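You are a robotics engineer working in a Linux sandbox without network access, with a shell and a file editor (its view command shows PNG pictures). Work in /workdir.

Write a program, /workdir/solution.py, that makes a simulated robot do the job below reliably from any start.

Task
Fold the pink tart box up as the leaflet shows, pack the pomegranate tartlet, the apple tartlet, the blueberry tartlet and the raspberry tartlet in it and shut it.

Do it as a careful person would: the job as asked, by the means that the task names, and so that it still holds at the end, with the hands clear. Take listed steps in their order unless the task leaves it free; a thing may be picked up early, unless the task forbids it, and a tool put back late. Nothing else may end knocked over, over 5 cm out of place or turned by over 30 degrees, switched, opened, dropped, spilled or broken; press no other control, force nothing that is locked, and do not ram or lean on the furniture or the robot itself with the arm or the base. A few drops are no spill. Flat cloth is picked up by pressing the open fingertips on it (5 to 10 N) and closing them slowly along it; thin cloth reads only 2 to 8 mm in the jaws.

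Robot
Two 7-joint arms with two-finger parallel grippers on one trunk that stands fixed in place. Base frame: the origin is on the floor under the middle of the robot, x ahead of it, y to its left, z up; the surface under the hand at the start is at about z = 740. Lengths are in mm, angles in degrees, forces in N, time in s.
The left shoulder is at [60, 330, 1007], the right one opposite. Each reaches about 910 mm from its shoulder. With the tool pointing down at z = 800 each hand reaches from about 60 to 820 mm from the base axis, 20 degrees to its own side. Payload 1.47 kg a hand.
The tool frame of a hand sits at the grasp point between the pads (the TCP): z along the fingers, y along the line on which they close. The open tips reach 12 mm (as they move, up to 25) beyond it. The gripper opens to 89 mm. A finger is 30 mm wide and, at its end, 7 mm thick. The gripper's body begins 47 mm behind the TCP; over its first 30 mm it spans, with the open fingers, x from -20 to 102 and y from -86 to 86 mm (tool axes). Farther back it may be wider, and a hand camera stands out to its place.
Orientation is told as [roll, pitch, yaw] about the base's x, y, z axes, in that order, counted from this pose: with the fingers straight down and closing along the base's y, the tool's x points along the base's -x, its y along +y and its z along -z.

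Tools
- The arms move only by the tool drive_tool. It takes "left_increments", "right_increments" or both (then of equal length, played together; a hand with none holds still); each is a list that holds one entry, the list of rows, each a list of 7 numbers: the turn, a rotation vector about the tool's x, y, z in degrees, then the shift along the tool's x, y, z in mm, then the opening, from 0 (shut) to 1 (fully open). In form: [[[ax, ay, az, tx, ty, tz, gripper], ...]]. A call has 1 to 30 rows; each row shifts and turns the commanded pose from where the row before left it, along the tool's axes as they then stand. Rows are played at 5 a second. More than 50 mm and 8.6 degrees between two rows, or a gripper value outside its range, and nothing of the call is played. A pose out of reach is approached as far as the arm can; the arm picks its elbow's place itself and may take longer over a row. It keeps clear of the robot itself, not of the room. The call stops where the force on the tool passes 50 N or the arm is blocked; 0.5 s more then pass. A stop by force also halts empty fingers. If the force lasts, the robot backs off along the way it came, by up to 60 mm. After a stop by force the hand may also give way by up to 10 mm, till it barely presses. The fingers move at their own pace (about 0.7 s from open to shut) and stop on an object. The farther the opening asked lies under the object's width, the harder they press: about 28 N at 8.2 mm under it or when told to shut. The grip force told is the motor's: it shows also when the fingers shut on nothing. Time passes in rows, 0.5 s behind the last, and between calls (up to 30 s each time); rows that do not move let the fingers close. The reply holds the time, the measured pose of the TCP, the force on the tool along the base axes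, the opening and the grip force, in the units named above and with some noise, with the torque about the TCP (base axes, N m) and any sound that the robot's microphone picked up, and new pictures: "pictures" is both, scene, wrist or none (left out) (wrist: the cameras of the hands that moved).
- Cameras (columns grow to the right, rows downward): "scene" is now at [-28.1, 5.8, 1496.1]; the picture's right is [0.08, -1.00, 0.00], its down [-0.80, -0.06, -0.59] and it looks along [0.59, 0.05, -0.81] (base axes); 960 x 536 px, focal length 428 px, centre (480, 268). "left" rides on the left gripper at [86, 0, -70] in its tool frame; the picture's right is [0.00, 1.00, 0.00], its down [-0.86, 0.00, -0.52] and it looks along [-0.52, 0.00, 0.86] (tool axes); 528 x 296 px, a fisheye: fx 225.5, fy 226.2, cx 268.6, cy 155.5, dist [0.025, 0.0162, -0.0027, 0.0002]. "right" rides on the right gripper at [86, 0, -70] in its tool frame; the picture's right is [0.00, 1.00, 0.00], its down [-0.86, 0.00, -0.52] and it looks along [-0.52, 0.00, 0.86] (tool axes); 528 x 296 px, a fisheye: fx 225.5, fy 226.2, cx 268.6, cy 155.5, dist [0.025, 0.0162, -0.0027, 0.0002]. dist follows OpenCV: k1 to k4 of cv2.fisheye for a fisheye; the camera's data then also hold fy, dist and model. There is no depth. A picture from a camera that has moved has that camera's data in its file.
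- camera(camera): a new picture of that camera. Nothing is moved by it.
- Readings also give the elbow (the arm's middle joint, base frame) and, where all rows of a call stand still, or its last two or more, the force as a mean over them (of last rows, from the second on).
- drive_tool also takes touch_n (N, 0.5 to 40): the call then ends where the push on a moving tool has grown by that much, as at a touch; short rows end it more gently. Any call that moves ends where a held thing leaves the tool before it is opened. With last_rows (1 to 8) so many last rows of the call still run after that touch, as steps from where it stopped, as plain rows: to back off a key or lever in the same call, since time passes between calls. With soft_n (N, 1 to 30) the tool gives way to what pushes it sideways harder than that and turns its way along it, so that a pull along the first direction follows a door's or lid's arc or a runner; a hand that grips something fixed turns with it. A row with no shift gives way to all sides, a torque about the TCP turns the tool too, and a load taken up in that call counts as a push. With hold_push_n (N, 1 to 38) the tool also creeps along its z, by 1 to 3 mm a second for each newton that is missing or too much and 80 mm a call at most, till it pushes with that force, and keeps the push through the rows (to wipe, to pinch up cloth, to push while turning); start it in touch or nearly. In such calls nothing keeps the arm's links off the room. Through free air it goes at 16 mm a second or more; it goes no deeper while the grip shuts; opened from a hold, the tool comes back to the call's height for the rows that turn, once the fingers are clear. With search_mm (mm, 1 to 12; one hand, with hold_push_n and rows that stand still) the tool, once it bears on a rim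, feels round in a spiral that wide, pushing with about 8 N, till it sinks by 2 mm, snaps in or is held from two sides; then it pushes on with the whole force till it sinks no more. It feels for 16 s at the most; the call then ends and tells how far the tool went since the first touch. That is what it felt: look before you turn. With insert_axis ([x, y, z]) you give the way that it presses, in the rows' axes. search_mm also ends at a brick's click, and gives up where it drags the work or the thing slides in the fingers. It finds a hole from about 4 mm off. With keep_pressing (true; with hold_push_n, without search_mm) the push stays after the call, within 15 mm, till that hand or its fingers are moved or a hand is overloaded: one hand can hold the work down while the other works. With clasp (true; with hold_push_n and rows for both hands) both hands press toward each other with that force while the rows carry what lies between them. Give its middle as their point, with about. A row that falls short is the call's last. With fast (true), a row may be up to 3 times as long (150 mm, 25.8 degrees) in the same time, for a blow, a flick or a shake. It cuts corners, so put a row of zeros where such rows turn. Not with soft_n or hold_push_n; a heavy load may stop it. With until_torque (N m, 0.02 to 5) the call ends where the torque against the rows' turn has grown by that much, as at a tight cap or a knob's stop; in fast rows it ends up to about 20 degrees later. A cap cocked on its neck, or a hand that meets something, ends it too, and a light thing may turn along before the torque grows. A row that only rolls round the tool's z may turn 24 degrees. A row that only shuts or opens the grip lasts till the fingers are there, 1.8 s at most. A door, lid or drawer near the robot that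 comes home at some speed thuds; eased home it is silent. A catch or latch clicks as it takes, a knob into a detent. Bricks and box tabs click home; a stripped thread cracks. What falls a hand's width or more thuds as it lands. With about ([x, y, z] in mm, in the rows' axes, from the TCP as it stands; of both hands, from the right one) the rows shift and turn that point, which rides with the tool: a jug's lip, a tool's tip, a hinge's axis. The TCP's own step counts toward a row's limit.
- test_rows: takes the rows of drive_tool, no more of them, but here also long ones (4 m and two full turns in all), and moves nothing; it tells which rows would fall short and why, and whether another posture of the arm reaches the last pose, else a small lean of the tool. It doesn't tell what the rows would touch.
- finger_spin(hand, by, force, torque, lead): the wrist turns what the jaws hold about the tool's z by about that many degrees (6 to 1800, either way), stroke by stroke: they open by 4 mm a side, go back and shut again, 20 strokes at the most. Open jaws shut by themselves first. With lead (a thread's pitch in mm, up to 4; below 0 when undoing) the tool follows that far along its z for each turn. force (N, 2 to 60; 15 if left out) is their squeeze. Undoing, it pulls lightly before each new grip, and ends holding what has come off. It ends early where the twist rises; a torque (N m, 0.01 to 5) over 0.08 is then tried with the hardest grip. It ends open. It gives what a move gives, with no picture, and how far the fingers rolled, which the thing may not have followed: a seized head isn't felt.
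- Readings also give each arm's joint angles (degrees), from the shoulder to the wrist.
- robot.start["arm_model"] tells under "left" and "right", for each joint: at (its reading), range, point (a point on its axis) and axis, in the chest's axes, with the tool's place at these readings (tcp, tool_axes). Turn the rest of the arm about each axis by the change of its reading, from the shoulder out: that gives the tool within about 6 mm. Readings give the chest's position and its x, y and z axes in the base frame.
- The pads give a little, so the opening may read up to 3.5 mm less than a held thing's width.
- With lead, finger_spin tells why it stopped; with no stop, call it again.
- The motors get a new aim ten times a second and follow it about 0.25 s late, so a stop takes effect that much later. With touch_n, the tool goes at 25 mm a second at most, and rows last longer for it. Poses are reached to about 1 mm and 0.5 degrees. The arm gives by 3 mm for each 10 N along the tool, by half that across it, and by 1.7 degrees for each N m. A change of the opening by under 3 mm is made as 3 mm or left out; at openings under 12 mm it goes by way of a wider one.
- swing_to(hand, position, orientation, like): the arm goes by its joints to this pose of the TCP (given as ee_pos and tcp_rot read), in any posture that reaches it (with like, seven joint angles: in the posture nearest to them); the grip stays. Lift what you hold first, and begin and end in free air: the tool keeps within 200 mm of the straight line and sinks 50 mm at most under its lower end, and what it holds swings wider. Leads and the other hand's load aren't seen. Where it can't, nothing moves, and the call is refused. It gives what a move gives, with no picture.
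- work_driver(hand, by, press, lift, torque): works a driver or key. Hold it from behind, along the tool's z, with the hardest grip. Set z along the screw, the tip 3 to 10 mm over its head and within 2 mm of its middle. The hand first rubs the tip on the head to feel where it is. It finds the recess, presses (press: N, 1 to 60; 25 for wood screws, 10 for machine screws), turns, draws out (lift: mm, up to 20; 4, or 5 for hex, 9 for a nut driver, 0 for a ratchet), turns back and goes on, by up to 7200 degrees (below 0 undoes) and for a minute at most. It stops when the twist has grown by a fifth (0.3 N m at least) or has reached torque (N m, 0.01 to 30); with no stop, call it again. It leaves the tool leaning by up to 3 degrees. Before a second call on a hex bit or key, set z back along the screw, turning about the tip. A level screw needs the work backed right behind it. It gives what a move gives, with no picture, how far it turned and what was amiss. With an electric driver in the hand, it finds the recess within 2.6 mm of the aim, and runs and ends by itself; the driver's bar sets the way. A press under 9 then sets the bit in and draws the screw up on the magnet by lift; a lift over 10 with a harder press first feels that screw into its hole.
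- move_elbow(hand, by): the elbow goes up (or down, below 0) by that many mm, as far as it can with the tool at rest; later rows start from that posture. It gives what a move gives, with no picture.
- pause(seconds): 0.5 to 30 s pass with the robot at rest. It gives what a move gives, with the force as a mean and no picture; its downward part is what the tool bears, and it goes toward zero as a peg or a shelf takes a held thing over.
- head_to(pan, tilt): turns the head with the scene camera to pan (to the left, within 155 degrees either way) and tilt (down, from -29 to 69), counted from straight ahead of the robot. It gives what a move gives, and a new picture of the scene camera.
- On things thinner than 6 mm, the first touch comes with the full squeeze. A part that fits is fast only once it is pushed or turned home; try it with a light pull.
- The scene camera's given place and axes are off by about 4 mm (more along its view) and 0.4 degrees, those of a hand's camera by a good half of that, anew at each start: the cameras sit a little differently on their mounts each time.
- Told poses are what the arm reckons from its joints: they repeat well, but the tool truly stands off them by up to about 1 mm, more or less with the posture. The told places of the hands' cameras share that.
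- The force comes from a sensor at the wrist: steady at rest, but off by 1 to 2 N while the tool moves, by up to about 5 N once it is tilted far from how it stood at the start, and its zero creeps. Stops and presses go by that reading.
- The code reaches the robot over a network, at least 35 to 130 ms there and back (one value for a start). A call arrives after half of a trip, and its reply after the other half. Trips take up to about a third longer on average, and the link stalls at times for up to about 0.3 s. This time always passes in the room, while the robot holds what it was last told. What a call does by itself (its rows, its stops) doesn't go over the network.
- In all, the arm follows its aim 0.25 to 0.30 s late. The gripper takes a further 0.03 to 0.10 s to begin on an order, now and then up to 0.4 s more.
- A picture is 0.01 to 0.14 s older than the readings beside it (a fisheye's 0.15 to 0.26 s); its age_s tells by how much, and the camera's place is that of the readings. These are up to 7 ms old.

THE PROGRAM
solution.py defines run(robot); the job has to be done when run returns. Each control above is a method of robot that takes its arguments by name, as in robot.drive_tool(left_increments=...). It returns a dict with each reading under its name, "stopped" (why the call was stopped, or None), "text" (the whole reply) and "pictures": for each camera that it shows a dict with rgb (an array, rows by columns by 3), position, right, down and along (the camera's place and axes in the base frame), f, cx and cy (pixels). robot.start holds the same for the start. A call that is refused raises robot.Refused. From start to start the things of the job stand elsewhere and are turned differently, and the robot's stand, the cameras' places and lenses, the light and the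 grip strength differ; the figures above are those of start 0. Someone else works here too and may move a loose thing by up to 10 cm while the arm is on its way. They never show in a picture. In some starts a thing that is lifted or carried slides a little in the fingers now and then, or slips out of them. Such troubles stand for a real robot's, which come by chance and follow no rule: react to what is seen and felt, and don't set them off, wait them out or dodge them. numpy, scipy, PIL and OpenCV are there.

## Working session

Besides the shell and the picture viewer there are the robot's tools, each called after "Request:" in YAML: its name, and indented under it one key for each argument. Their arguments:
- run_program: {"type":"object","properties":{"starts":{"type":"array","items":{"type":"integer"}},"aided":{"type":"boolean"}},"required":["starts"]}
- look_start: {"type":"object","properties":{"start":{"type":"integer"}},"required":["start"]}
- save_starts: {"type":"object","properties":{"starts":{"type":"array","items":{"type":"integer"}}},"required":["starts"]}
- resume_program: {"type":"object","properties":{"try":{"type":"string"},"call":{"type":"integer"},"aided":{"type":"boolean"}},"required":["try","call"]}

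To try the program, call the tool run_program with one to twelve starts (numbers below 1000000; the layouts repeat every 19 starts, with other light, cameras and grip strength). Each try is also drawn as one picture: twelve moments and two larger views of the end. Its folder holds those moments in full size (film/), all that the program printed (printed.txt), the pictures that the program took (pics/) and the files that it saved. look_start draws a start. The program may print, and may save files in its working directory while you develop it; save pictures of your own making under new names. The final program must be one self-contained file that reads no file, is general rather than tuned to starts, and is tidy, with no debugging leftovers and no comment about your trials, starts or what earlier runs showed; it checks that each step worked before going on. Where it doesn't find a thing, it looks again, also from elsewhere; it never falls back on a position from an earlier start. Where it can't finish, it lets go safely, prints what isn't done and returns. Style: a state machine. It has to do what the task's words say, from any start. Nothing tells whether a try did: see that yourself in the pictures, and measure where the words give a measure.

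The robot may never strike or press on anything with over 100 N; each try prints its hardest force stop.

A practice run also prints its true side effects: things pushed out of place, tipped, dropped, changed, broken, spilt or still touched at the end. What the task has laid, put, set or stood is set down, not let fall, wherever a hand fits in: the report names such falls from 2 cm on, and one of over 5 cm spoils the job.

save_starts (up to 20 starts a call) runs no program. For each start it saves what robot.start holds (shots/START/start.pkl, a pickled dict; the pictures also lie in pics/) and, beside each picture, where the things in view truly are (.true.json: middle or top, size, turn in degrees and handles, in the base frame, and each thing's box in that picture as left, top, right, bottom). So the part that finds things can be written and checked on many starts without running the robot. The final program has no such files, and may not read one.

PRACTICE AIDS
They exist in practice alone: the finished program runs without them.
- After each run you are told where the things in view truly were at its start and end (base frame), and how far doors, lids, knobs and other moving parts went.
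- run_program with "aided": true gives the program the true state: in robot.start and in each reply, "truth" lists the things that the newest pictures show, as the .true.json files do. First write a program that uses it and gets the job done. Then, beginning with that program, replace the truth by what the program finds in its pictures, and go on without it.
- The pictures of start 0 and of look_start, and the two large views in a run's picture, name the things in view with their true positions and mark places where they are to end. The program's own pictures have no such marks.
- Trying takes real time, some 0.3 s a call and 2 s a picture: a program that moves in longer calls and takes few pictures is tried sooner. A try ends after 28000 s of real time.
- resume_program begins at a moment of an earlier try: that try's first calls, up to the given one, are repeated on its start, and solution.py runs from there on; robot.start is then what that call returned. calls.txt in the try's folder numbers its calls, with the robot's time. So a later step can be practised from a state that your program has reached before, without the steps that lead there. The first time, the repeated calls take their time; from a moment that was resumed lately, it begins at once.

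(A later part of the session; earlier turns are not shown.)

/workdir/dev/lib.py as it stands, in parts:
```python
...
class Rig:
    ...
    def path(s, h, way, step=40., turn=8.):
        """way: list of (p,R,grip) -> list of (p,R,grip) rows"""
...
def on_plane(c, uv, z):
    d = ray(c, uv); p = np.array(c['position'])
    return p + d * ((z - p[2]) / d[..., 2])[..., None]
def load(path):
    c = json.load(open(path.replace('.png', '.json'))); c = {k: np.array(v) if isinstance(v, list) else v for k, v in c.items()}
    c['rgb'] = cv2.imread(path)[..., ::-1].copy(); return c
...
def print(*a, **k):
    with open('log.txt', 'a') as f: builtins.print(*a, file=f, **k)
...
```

View /workdir/v/a.png

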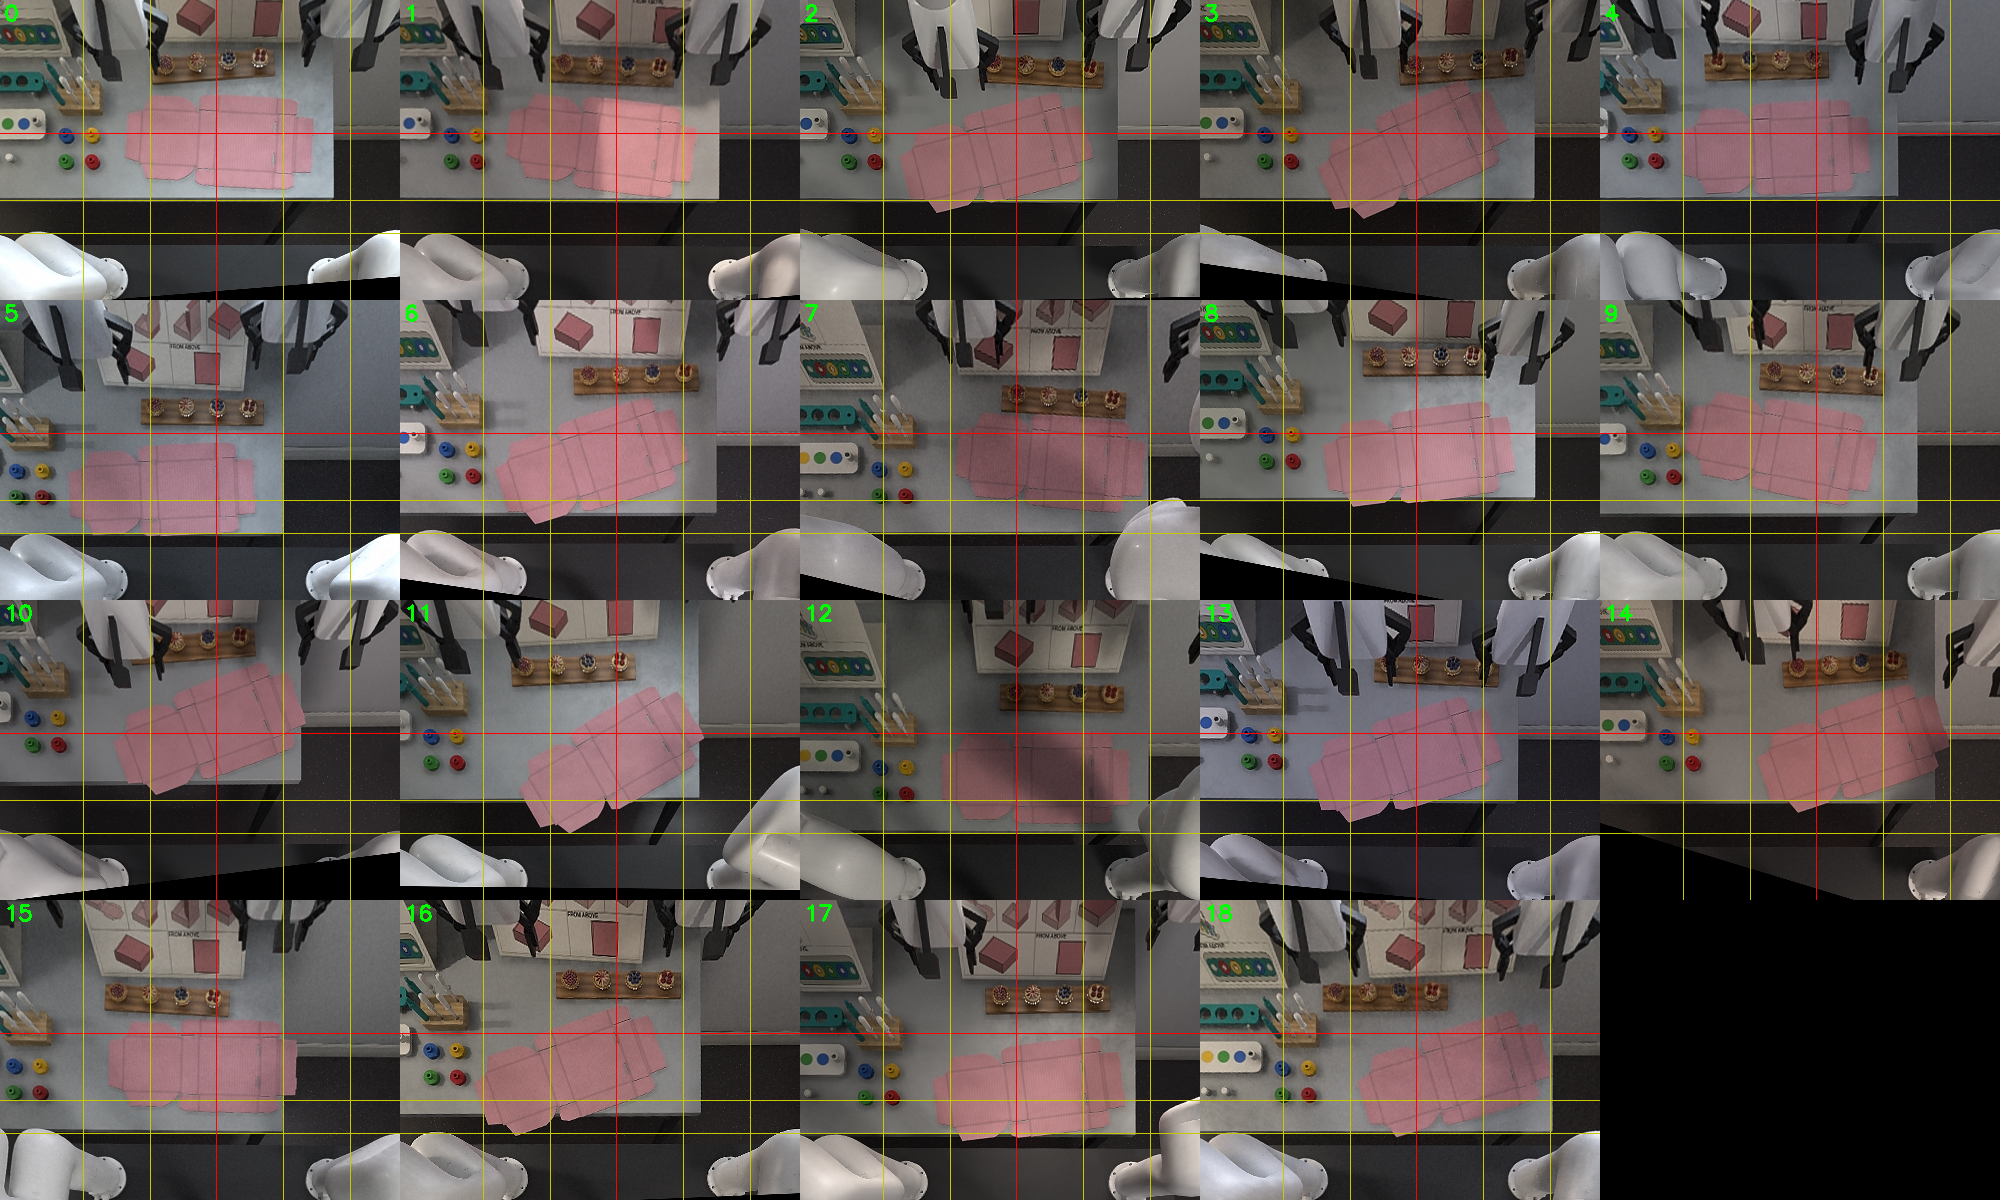

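```bash
cd /workdir; ls; cat dev/lib.py
```

```text
__pycache__
dev
pics
runs
shots
solution.py
start0
v
import numpy as np, cv2, json, pickle
from scipy.spatial.transform import Rotation as Rot, Slerp
np.set_printoptions(precision=1, suppress=True, linewidth=200)
R0 = np.diag([-1., 1., -1.])
def rpy(r=0, p=0, y=0): return Rot.from_euler('xyz', [r, p, y], degrees=True).as_matrix() @ R0
def to_rpy(R): return Rot.from_matrix(R @ R0.T).as_euler('xyz', degrees=True)
def rot(axis, deg):
    a = np.array({'x': (1, 0, 0), 'y': (0, 1, 0), 'z': (0, 0, 1)}[axis] if isinstance(axis, str) else axis, float)
    return Rot.from_rotvec(a / np.linalg.norm(a) * np.radians(deg)).as_matrix()
def V(*a): return np.array(a, float)

class Rig:
    def __init__(s, robot):
        s.r = robot; s.last = robot.start; s.cmd = {}; s.grip = {}
        s.truth = {}
        s.note(robot.start)
        for h in ('left', 'right'):
            s.cmd[h] = s.pose(h); s.grip[h] = float(np.clip(s.last[h + '_opening'] / 88.9, 0, 1))
    def note(s, rep):
        s.last = {**s.last, **rep}
        t = rep.get('truth')
        if t:
            for x in (t['things'] if isinstance(t, dict) else t): s.truth[x['name']] = x
        return rep
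    def pose(s, h): return np.array(s.last[h + '_ee_pos'], float), rpy(*s.last[h + '_tcp_rot'])
    def force(s, h): return np.array(s.last[h + '_ft_force'], float)
    def sync(s, h): s.cmd[h] = s.pose(h)
    def path(s, h, way, step=40., turn=8.):
        """way: list of (p,R,grip) -> list of (p,R,grip) rows"""
        p, R = s.cmd[h]; g = s.grip[h]; out = []
        for w in way:
            q = p if w[0] is None else np.array(w[0], float); Q = R if w[1] is None else w[1]
            g2 = g if len(w) < 3 or w[2] is None else w[2]
            rv = Rot.from_matrix(R.T @ Q).as_rotvec()
            n = max(1, int(np.ceil(max(np.linalg.norm(q - p) / step, np.degrees(np.linalg.norm(rv)) / turn) - 1e-6)))
            for i in range(1, n + 1):
                out.append((p + (q - p) * i / n, R @ Rot.from_rotvec(rv * i / n).as_matrix(), g2))
            p, R, g = q, Q, g2
        return out
    def rows(s, h, poses):
        p, R = s.cmd[h]; rows = []
        for q, Q, g in poses:
            rows.append([*np.degrees(Rot.from_matrix(R.T @ Q).as_rotvec()), *(R.T @ (q - p)), g]); p, R = q, Q
        return [[float(v) for v in r] for r in rows]
    def play(s, paths, pictures=None, quiet=True, **kw):
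        n = max(len(p) for p in paths.values())
        paths = {h: p + [p[-1]] * (n - len(p)) for h, p in paths.items()}
        for k in range(0, n, 30):
            a = {h + '_increments': [s.rows(h, p[k:k + 30])] for h, p in paths.items()}
            if pictures and k + 30 >= n: a['pictures'] = pictures
            rep = s.note(s.r.drive_tool(**a, **kw))
            for h, p in paths.items():
                q, Q, g = p[k:k + 30][-1]; s.cmd[h] = (q, Q); s.grip[h] = g
            if not quiet:
                for h in paths: print('  ', h[0], 't=%.1f' % rep['clock'], 'at', s.pose(h)[0], to_rpy(s.pose(h)[1]), 'err', s.pose(h)[0] - s.cmd[h][0], 'F', s.force(h), 'o', rep[h + '_opening'], rep[h + '_finger_force'], rep['stopped'] or '', [l for l in rep['text'].split('\n') if 'sound' in l or 'hear' in l] or '')
            far = [l for l in rep['text'].split('\n') if 'out of reach' in l]
            if far: print('  !!', far)
            if far or rep['stopped'] or kw.get('hold_push_n') or kw.get('soft_n'):
                for h in paths: s.sync(h)
            if far or rep['stopped']: break
        return rep
    def go(s, h, p=None, R=None, g=None, step=40., turn=8., **kw):
        return s.play({h: s.path(h, [(p, R, g)], step, turn)}, **kw)
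    def via(s, h, way, step=40., turn=8., **kw):
        return s.play({h: s.path(h, way, step, turn)}, **kw)
    def both(s, lw, rw, step=40., turn=8., **kw):
        return s.play({'left': s.path('left', lw, step, turn), 'right': s.path('right', rw, step, turn)}, **kw)
    def cam(s, c): return s.note(s.r.camera(camera=c))['pictures'][c]
    def angles(s, tag=''):
        print(tag, {k[14:]: t['now'] for k, t in s.truth.items() if 'now' in t and 'tart box' in k}, 'BOX', {k: s.truth['pink tart box'].get(k) for k in ('centre', 'yaw', 'tilt')})

CAM_POS = V(86, 0, -70)
CAM_AXES = np.array([[0, 1, 0], [-.857, 0, -.516], [-.516, 0, .857]]).T
def look_pose(eye, target, down):
    a = np.array(target, float) - eye; a /= np.linalg.norm(a)
    d = np.array(down, float) - a * (a @ down); d /= np.linalg.norm(d)
    C = np.column_stack([np.cross(d, a), d, a])
    R = Rot.from_matrix(C @ CAM_AXES.T).as_matrix()
    return eye - R @ CAM_POS, R
def project(c, P):
    P = np.asarray(P, float) - c['position']
    x, y, z = P @ np.array(c['right']), P @ np.array(c['down']), P @ np.array(c['along'])
    if 'dist' not in c: return np.stack([c['cx'] + c['f'] * x / z, c['cy'] + c['f'] * y / z], -1)
    r = np.hypot(x, y) + 1e-9; t = np.arctan2(r, z); k = c['dist']
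    td = t * (1 + k[0] * t**2 + k[1] * t**4 + k[2] * t**6 + k[3] * t**8)
    return np.stack([c['cx'] + c['f'] * td * x / r, c['cy'] + c['fy'] * td * y / r], -1)
def ray(c, uv):
    uv = np.asarray(uv, float)
    x = (uv[..., 0] - c['cx']) / c['f']; y = (uv[..., 1] - c['cy']) / c.get('fy', c['f']); z = np.ones_like(x)
    if 'dist' in c:
        td = np.hypot(x, y) + 1e-9; t = td.copy(); k = c['dist']
        for _ in range(12): t = td / (1 + k[0] * t**2 + k[1] * t**4 + k[2] * t**6 + k[3] * t**8)
        x, y, z = np.sin(t) * x / td, np.sin(t) * y / td, np.cos(t)
    d = x[..., None] * np.array(c['right']) + y[..., None] * np.array(c['down']) + z[..., None] * np.array(c['along'])
    return d / np.linalg.norm(d, axis=-1, keepdims=True)
def on_plane(c, uv, z):
    d = ray(c, uv); p = np.array(c['position'])
    return p + d * ((z - p[2]) / d[..., 2])[..., None]
def load(path):
    c = json.load(open(path.replace('.png', '.json'))); c = {k: np.array(v) if isinstance(v, list) else v for k, v in c.items()}
    c['rgb'] = cv2.imread(path)[..., ::-1].copy(); return c
def ortho(c, origin, ex, ey, w, h, res=1.):
    u, v = np.meshgrid(np.arange(int(w / res)) * res, np.arange(int(h / res)) * res)
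    uv = project(c, origin + u[..., None] * ex + v[..., None] * ey).astype(np.float32)
    return cv2.remap(c['rgb'], uv[..., 0], uv[..., 1], cv2.INTER_CUBIC)

class Kin:
    def __init__(s, start, h):
        m = start['arm_model'][h]; A = np.array(start['chest axes']).T; o = np.array(start['chest position'])
        s.q0 = np.array(m['at']); s.lim = np.array(m['range'])
        s.pt = np.array(m['point']) @ A.T + o; s.ax = np.array(m['axis']) @ A.T; s.ax /= np.linalg.norm(s.ax, axis=1)[:, None]
        s.p = A @ np.array(m['tcp']) + o; s.R = Rot.from_matrix(A @ np.array(m['tool_axes']).T).as_matrix()
    def fk(s, q):
        R, t = np.eye(3), np.zeros(3); P, A = [], []
        Rs = Rot.from_rotvec(s.ax * np.radians(q - s.q0)[:, None]).as_matrix()
        for i in range(7):
            P.append(R @ s.pt[i] + t); A.append(R @ s.ax[i])
            t = t + R @ (s.pt[i] - Rs[i] @ s.pt[i]); R = R @ Rs[i]
        return R @ s.p + t, R @ s.R, np.array(P), np.array(A)
    def ik(s, p, R, q, pull=None, n=80):
        q = np.array(q, float); pull = q.copy() if pull is None else np.array(pull, float)
        for it in range(n):
            p1, R1, P, A = s.fk(q)
            e = np.r_[(p - p1) / 300, Rot.from_matrix(R @ R1.T).as_rotvec()]
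            J = np.vstack([np.cross(A, p1 - P).T / 300, A.T])
            Ji = J.T @ np.linalg.inv(J @ J.T + 1e-4 * np.eye(6))
            z = np.radians(pull - q) * V(1, .3, 1, .1, .5, .1, 0) * (.3 if it < n - 15 else 0)
            d = Ji @ e + z - Ji @ (J @ z); d *= min(1, .3 / (np.abs(d).max() + 1e-9))
            q = q + np.degrees(d); q[6] = (q[6] + 180) % 360 - 180; q[:6] = np.clip(q[:6], s.lim[:6, 0], s.lim[:6, 1])
        return q, np.linalg.norm(e)

def tipz(o): return 12 + np.sqrt(55**2 - (o / 2 - 9)**2) - 42.04
def frame(z, x):
    z = np.array(z, float) / np.linalg.norm(z); x = np.array(x, float) - z * (z @ x); x /= np.linalg.norm(x)
    return np.column_stack([x, np.cross(z, x), z])
def swing(g, h, p, R, like=None):
    k = Kin(g.r.start if 'arm_model' in g.r.start else START, h)
    az = np.degrees(np.arctan2(p[1] - k.pt[0][1], p[0] - k.pt[0][0])) * k.ax[0][2]
    q, e = k.ik(p, R, like or [az - 15, 20, 15, 110, 0, 60, 0])
    rep = g.note(g.r.swing_to(hand=h, position=[float(v) for v in p], orientation=[float(v) for v in to_rpy(R)], like=[float(v) for v in q]))
    g.sync(h); g.cmd[h] = (np.array(p, float), R)
    print('swing', h, 't=%.1f' % rep['clock'], q, round(e, 4), '->', rep[h + '_joint angles'], g.pose(h)[0], rep['stopped'])
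    return rep

class Box:
    def __init__(s, x, y, yaw, z=740.): s.o = V(x, y, z); s.R = rot('z', yaw); s.yaw = yaw
    def p(s, *a): return s.o + s.R @ np.array(a if len(a) == 3 else a[0], float)
    def inv(s, p): return s.R.T @ (np.array(p) - s.o)
    def at(s, tip, R, o=0., off=(0, 0, 0)):
        """TCP pose that puts the point `off` (tool axes, from the middle of the fingertips) at tip (box frame)."""
        Q = s.R @ R
        return s.p(tip) - Q @ (V(*off) + V(0, 0, tipz(o))), Q, o / 88.9
def true_box(g):
    T = g.truth; b = T['pink tart box']; c = V(*b['centre']); yaw = b['yaw']
    return Box(c[0], c[1], yaw)
def tool(cam, *tilts):
    """fingers down, camera toward the box direction `cam` (degrees from +X), then turns about box axes."""
    R = frame((0, 0, -1), (np.cos(np.radians(cam)), np.sin(np.radians(cam)), 0))
    for a, d in tilts: R = rot(a, d) @ R
    return R
def tip_of(g, B, h):
    p, R = g.pose(h); return B.inv(p + R[:, 2] * tipz(g.last[h + '_opening']))
def report(g, B, h, tag=''):
    print(tag, h[0], 'tip', tip_of(g, B, h), 'F', B.R.T @ g.force(h), 'o', g.last[h + '_opening'], g.last['stopped'] or '')

import builtins
_LOG = []
def print(*a, **k):
    with open('log.txt', 'a') as f: builtins.print(*a, file=f, **k)
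SHORT = {'left lid wing': 'Lw', 'lid': 'lid', 'lid flap': 'flap', 'back wall': 'back', 'left back ear': 'Lbe', 'front wall': 'front', 'wall top': 'top', 'left front ear': 'Lfe', 'right lid wing': 'Rw', 'right back ear': 'Rbe', 'left side': 'L', 'right side': 'R', 'inner wall': 'inner', 'right front ear': 'Rfe'}
def _angles(s, tag=''):
    b = s.truth['pink tart box']
    return ' '.join(f"{SHORT[k[14:]]}={t['now']:.0f}" for k, t in sorted(s.truth.items()) if 'now' in t and 'tart box' in k and abs(t['now']) > .5) + f" | {b['centre']} {b['yaw']} {b['tilt']}"
Rig.angles = _angles
def report(g, B, h, tag='', off=(0, 0, 0), ang=True):
    p, R = g.pose(h)
    print(tag, 't=%.0f' % g.last['clock'], h[0], 'tip', tip_of(g, B, h) + B.R.T @ R @ V(*off), 'F', B.R.T @ g.force(h), 'o', g.last[h + '_opening'], (g.last['stopped'] or '')[:30], g.angles() if ang else '')
def cs(a): return np.cos(np.radians(a)), np.sin(np.radians(a))

START = {'arm_model': {'left': {'at': [39.41, -14.55, -14.12, 122.01, -3.68, 72.09, -153.14], 'range': [[-175.0, 175.0], [-116.0, 118.0], [-175.0, 175.0], [-3.0, 181.0], [-175.0, 175.0], [-95.0, 178.0], [-175.0, 175.0]], 'point': [[60.0, 330.0, 0.0], [60.0, 330.0, 0.0], [3.1, 376.7, 283.6], [49.3, 355.4, 296.4], [363.6, 201.8, 265.0], [363.6, 201.8, 265.0], [431.5, 167.4, 168.1]], 'axis': [[0.0, 0.0, -1.0], [0.6349, 0.7726, 0.0], [0.1941, -0.1595, -0.9679], [0.4333, 0.8992, -0.0613], [-0.8492, 0.4301, 0.3065], [0.4517, 0.8922, -0.0003], [-0.0009, 0.0008, 1.0]], 'slides': [False, False, False, False, False, False, False], 'tcp': [431.6, 167.3, 18.3], 'tool_axes': [[-1.0, -0.0001, -0.0009], [-0.0001, 1.0, -0.0008], [0.0009, -0.0008, -1.0]]}, 'right': {'at': [80.16, -32.38, -46.63, 120.82, -23.11, 83.3, -138.77], 'range': [[-175.0, 175.0], [-116.0, 118.0], [-175.0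, 175.0], [-3.0, 181.0], [-175.0, 175.0], [-95.0, 178.0], [-175.0, 175.0]], 'point': [[60.0, -330.0, 0.0], [60.0, -330.0, 0.0], [33.2, -484.6, 247.5], [76.0, -461.1, 266.8], [358.2, -254.3, 297.5], [358.2, -254.3, 297.5], [415.3, -204.3, 200.5]], 'axis': [[0.0, 0.0, 1.0], [-0.9853, 0.1709, 0.0], [-0.0915, -0.5276, 0.8446], [-0.5717, 0.7223, 0.3893], [0.7471, 0.6544, -0.117], [-0.6589, 0.7522, -0.0007], [0.0002, -0.0007, -1.0]], 'slides': [False, False, False, False, False, False, False], 'tcp': [415.4, -204.4, 50.7], 'tool_axes': [[-1.0, 0.0002, -0.0002], [0.0002, 1.0, -0.0007], [0.0002, -0.0007, -1.0]]}}, 'chest axes': [[1.0, 0.0004, 0.0], [-0.0004, 1.0, 0.0], [0.0, 0.0, 1.0]], 'chest position': [-0.1, 0.1, 1007.2]}
def support(R, n, wx=15., wy=13.): return abs(R[:, 0] @ n) * wx + abs(R[:, 1] @ n) * wy
def peek(g, *cams):
    for c in cams: g.cam(c)
```

```bash
cd /workdir; cat dev/e4.py; echo ------; cat dev/e5.py; cat dev/mk.sh dev/p.sh; ls runs; nproc; free -g
```

```text
def run(robot):
    g = Rig(robot); B = Box(473, -86, -3)
    RL = tool(90); RP = tool(0, ('y', -40)); Y = -60
    g.go('right', g=0)
    swing(g, 'left', *B.at((0, 150, 150), RL)[:2])
    g.go('left', *B.at((20, 70, 12), RL, 88.9))
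    g.go('left', *B.at((20, 70, 0), RL, 88.9), step=2, touch_n=3)
    B = Box(400, -86, 0)
    g.via('left', [(None, None)] * 3 + [B.at((20, 70, 3.8), RL, 88.9)] + [(None, None)] * 3, step=15, hold_push_n=12, keep_pressing=True, pictures='both'); report(g, B, 'left')
    B = true_box(g)
    off = V(15, 0, 0)
    P = lambda r, a: B.at((-86.6 - r * cs(a)[0], Y, 1.5 + r * cs(a)[1]), RP, 0, off)
    swing(g, 'right', *B.at((-170, Y, 100), RP)[:2])
    g.via('right', [B.at((-150, Y, -18), RP, 0, off), B.at((-127, Y, -18), RP, 0, off)], step=25, pictures='both'); report(g, B, 'right', 'under', off)
    a0 = -20
    for top in (0, 20, 45, 90, 120, 150):
        for a in sorted({(top + max(a0, top - 40)) / 2, top}):
            way = [P(40, b) for b in np.arange(a0, a, 10)[1:]] + [P(40, a)]; a0 = a
            g.via('right', way + way[-1:] * 2, pictures='wrist'); report(g, B, 'right', f'push {a}', off)
        back = max(-20, top - 70)
        way = [P(40, b) for b in np.arange(a0, back, -10)[1:]] + [P(40, back)]; a0 = back
        g.via('right', way + way[-1:] * 2, pictures='wrist'); report(g, B, 'right', f'back {back}', off)
    robot.pause(seconds=5); g.cam('right'); report(g, B, 'right', 'later', off); g.cam('scene')
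------
def run(robot):
    g = Rig(robot); B = Box(425, -90, 3); h = 'right'
    RP = tool(0, ('y', -40)); Y = -60; off = V(15, 0, 0)
    P = lambda r, a: B.at((-86.6 - r * cs(a)[0], Y, 1.5 + r * cs(a)[1]), RP, 0, off)
    for top, dwell in ((138, 0), (138, 6), (155, 2)):
        g.via(h, [P(40, b) for b in (95, 110, 125, top, top)], pictures='wrist'); report(g, B, h, f'push {top}', off)
        if dwell: g.note(robot.pause(seconds=dwell)); report(g, B, h, f'dwell', off, False)
        g.via(h, [P(40, b) for b in (125, 105, 85, 70, 70)], pictures='wrist'); report(g, B, h, f'back', off)
    g.note(robot.pause(seconds=6)); g.cam(h); report(g, B, h, f'later', off)
    RE = tool(-90, ('x', 10))
    g.go(h, *B.at((-130, -110, 110), RP))
    swing(g, h, *B.at((-130, -130, 110), RE)[:2])
    def E(e, r=38, a=80, z=14):
        c, s = cs(e); d = V(s, -c, 0); n = V(-c, -s, 0)
        return B.at(V(-86.6 - 35 * cs(a)[0], -88.3, z) + r * d + n * (1.5 + support(RE, n)), RE)
    g.via(h, [B.at((-130, -130, 60), RE), E(-25)], pictures='wrist'); report(g, B, h, 'ear')
    e0 = -25
    for top, back in ((90, 30), (135, 50), (160, 60)):
        g.via(h, [E(e) for e in np.arange(e0, top, 15)[1:]] + [E(top)] * 2, pictures='wrist'); report(g, B, h, f'ear {top}')
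        g.via(h, [E(e) for e in np.arange(top, back, -15)[1:]] + [E(back)] * 2, pictures='wrist'); report(g, B, h, f'back {back}'); e0 = back
    g.cam('scene')
#!/bin/bash
# concatenates the library and an experiment into solution.py
cd /workdir; cat dev/lib.py "$@" > solution.py; python3 -m py_compile solution.py
#!/bin/bash
cd /workdir; d=$(ls -d runs/${1}* | tail -1); echo $d; cut -c1-${2:-260} $d/log.txt
002_start0
003_start0
004_start0
005_start0
006_start0
007_start0
008_start0
009_start0
010_start0
011_start0
2
               total        used        free      shared  buff/cache   available
Mem:               3           0           3           0           0           3
Swap:              0           0           0
```

View /workdir/start0/pics/000_scene.png

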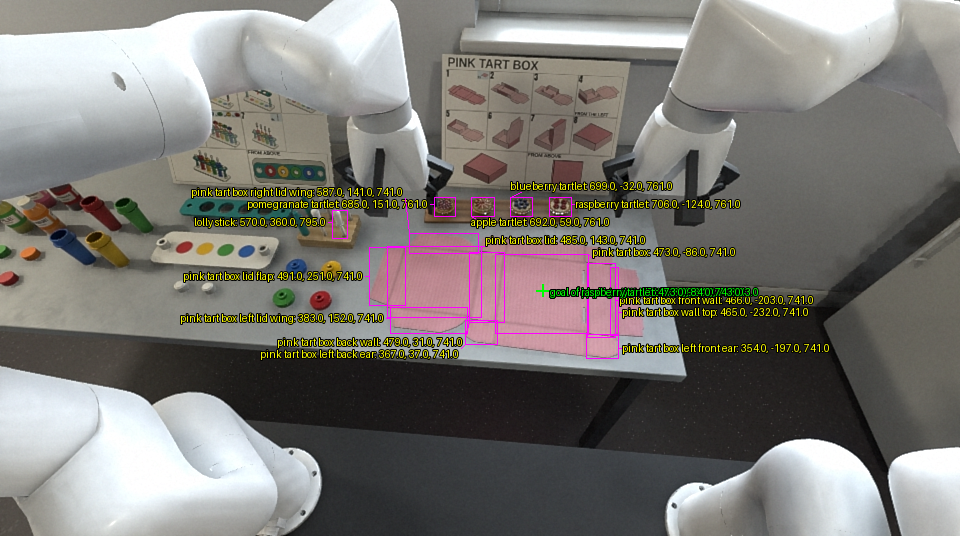

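```bash
cd /workdir
python3 - <<'E'
import sys; sys.path.insert(0,'dev')
from lib import *
from builtins import print
c=load('shots/0/pics/000_scene.png')
for uv in [(830,280),(870,390),(960,470),(700,305),(800,295)]:
    print(uv,on_plane(c,np.array(uv),0))
print(on_plane(c,np.array([(683,372),(645,215)]),740))
t=json.load(open('shots/0/pics/000_scene.true.json'))
for x in (t['things'] if isinstance(t,dict) else t): print(x)
print([k for k in t] if isinstance(t,dict) else '')
E
```

```text
(830, 280) [ 1119.6 -1392.7     0. ]
(870, 390) [  635.3 -1343.2     0. ]
(960, 470) [  383.8 -1511.4     0. ]
(700, 305) [ 949.3 -815.1    0. ]
(800, 295) [ 1031.6 -1238.6     0. ]
[[ 315.2 -345.2  740. ]
 [ 713.2 -333.4  740. ]]
{'name': 'pink tart box', 'centre': [473.0, -86.0, 741.0], 'size': [173.0, 183.0, 3.0], 'yaw': -3.0, 'tilt': 0, 'foot_top_z': [740.0, 743.0], 'box': [495, 254, 588, 333]}
{'name': 'pomegranate tartlet', 'centre': [685.0, 151.0, 761.0], 'size': [54.0, 54.0, 27.0], 'yaw': -86.0, 'tilt': 0, 'foot_top_z': [748.0, 775.0], 'box': [434, 197, 455, 216]}
{'name': 'pink tart box inside', 'top': [473.0, -84.0, 743.0], 'size': [146.0, 146.0], 'yaw': -3.0}
{'name': 'apple tartlet', 'centre': [692.0, 59.0, 761.0], 'size': [54.0, 54.0, 27.0], 'yaw': -46.0, 'tilt': 0, 'foot_top_z': [748.0, 775.0], 'box': [471, 197, 494, 216]}
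{'name': 'blueberry tartlet', 'centre': [699.0, -32.0, 761.0], 'size': [54.0, 54.0, 27.0], 'yaw': -6.0, 'tilt': 0, 'foot_top_z': [748.0, 775.0], 'box': [510, 197, 532, 216]}
{'name': 'raspberry tartlet', 'centre': [706.0, -124.0, 761.0], 'size': [54.0, 54.0, 27.0], 'yaw': 34.0, 'tilt': 0, 'foot_top_z': [748.0, 775.0], 'box': [549, 197, 571, 216]}
{'name': 'pink tart box left lid wing', 'centre': [383.0, 152.0, 741.0], 'handles': [[369.0, 165.0, 741.0]], 'moves': 'turns', 'axis': [0.05, 1.0, 0.0], 'pivot': [403.0, 148.0, 741.0], 'now': 0.0, 'shut_open': [90.0, 0.0], 'box': [390, 307, 467, 333]}
{'name': 'pink tart box lid', 'centre': [485.0, 143.0, 741.0], 'moves': 'turns', 'axis': [1.0, -0.05, 0.0], 'pivot': [480.0, 57.0, 741.0], 'now': 0.0, 'shut_open': [90.0, 0.0], 'box': [387, 246, 481, 317]}
{'name': 'pink tart box lid flap', 'centre': [491.0, 251.0, 741.0], 'handles': [[492.0, 264.0, 741.0]], 'moves': 'turns', 'axis': [1.0, -0.05, 0.0], 'pivot': [490.0, 229.0, 741.0], 'now': 0.0, 'shut_open': [90.0, 0.0], 'box': [369, 247, 405, 305]}
{'name': 'pink tart box back wall', 'centre': [479.0, 31.0, 741.0], 'moves': 'turns', 'axis': [1.0, -0.05, 0.0], 'pivot': [478.0, 6.0, 741.0], 'now': -0.0, 'shut_open': [90.0, 0.0], 'box': [469, 252, 504, 322]}
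{'name': 'pink tart box left back ear', 'centre': [367.0, 37.0, 741.0], 'handles': [[378.0, 58.0, 741.0]], 'moves': 'turns', 'axis': [1.0, -0.05, 0.0], 'pivot': [365.0, 9.0, 741.0], 'now': 0.0, 'shut_open': [90.0, 0.0], 'box': [465, 320, 497, 344]}
{'name': 'lolly stick', 'centre': [570.0, 360.0, 795.0], 'size': [18.0, 18.0, 102.0], 'yaw': -90.0, 'tilt': 0, 'foot_top_z': [744.0, 846.0], 'box': [332, 210, 347, 238]}
{'name': 'pink tart box front wall', 'centre': [466.0, -203.0, 741.0], 'moves': 'turns', 'axis': [-1.0, 0.05, 0.0], 'pivot': [468.0, -177.0, 741.0], 'now': -0.0, 'shut_open': [90.0, 0.0], 'box': [587, 263, 615, 337]}
{'name': 'pink tart box wall top', 'centre': [465.0, -232.0, 741.0], 'moves': 'turns', 'axis': [-1.0, 0.05, 0.0], 'pivot': [465.0, -228.0, 741.0], 'now': -0.0, 'shut_open': [90.0, 0.0], 'box': [610, 267, 618, 335]}
{'name': 'pink tart box left front ear', 'centre': [354.0, -197.0, 741.0], 'handles': [[363.0, -220.0, 741.0]], 'moves': 'turns', 'axis': [-1.0, 0.05, 0.0], 'pivot': [355.0, -168.0, 741.0], 'now': -0.0, 'shut_open': [90.0, 0.0], 'box': [586, 334, 618, 358]}
{'name': 'pink tart box right lid wing', 'centre': [587.0, 141.0, 741.0], 'handles': [[603.0, 152.0, 741.0]], 'moves': 'turns', 'axis': [-0.05, -1.0, 0.0], 'pivot': [567.0, 139.0, 741.0], 'now': 0.0, 'shut_open': [90.0, 0.0], 'box': [409, 233, 478, 253]}
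['time_s', 'things']
```

```bash
cd /workdir; python3 - <<'E'
import cv2,numpy as np
ims=[cv2.resize(cv2.imread(f'shots/{i}/pics/000_scene.png'),(640,357)) for i in (5,7,10,12,15,16)]
cv2.imwrite('v/a.png',np.vstack([np.hstack(ims[i:i+2]) for i in (0,2,4)]))
E
```

```text
(no output)
```

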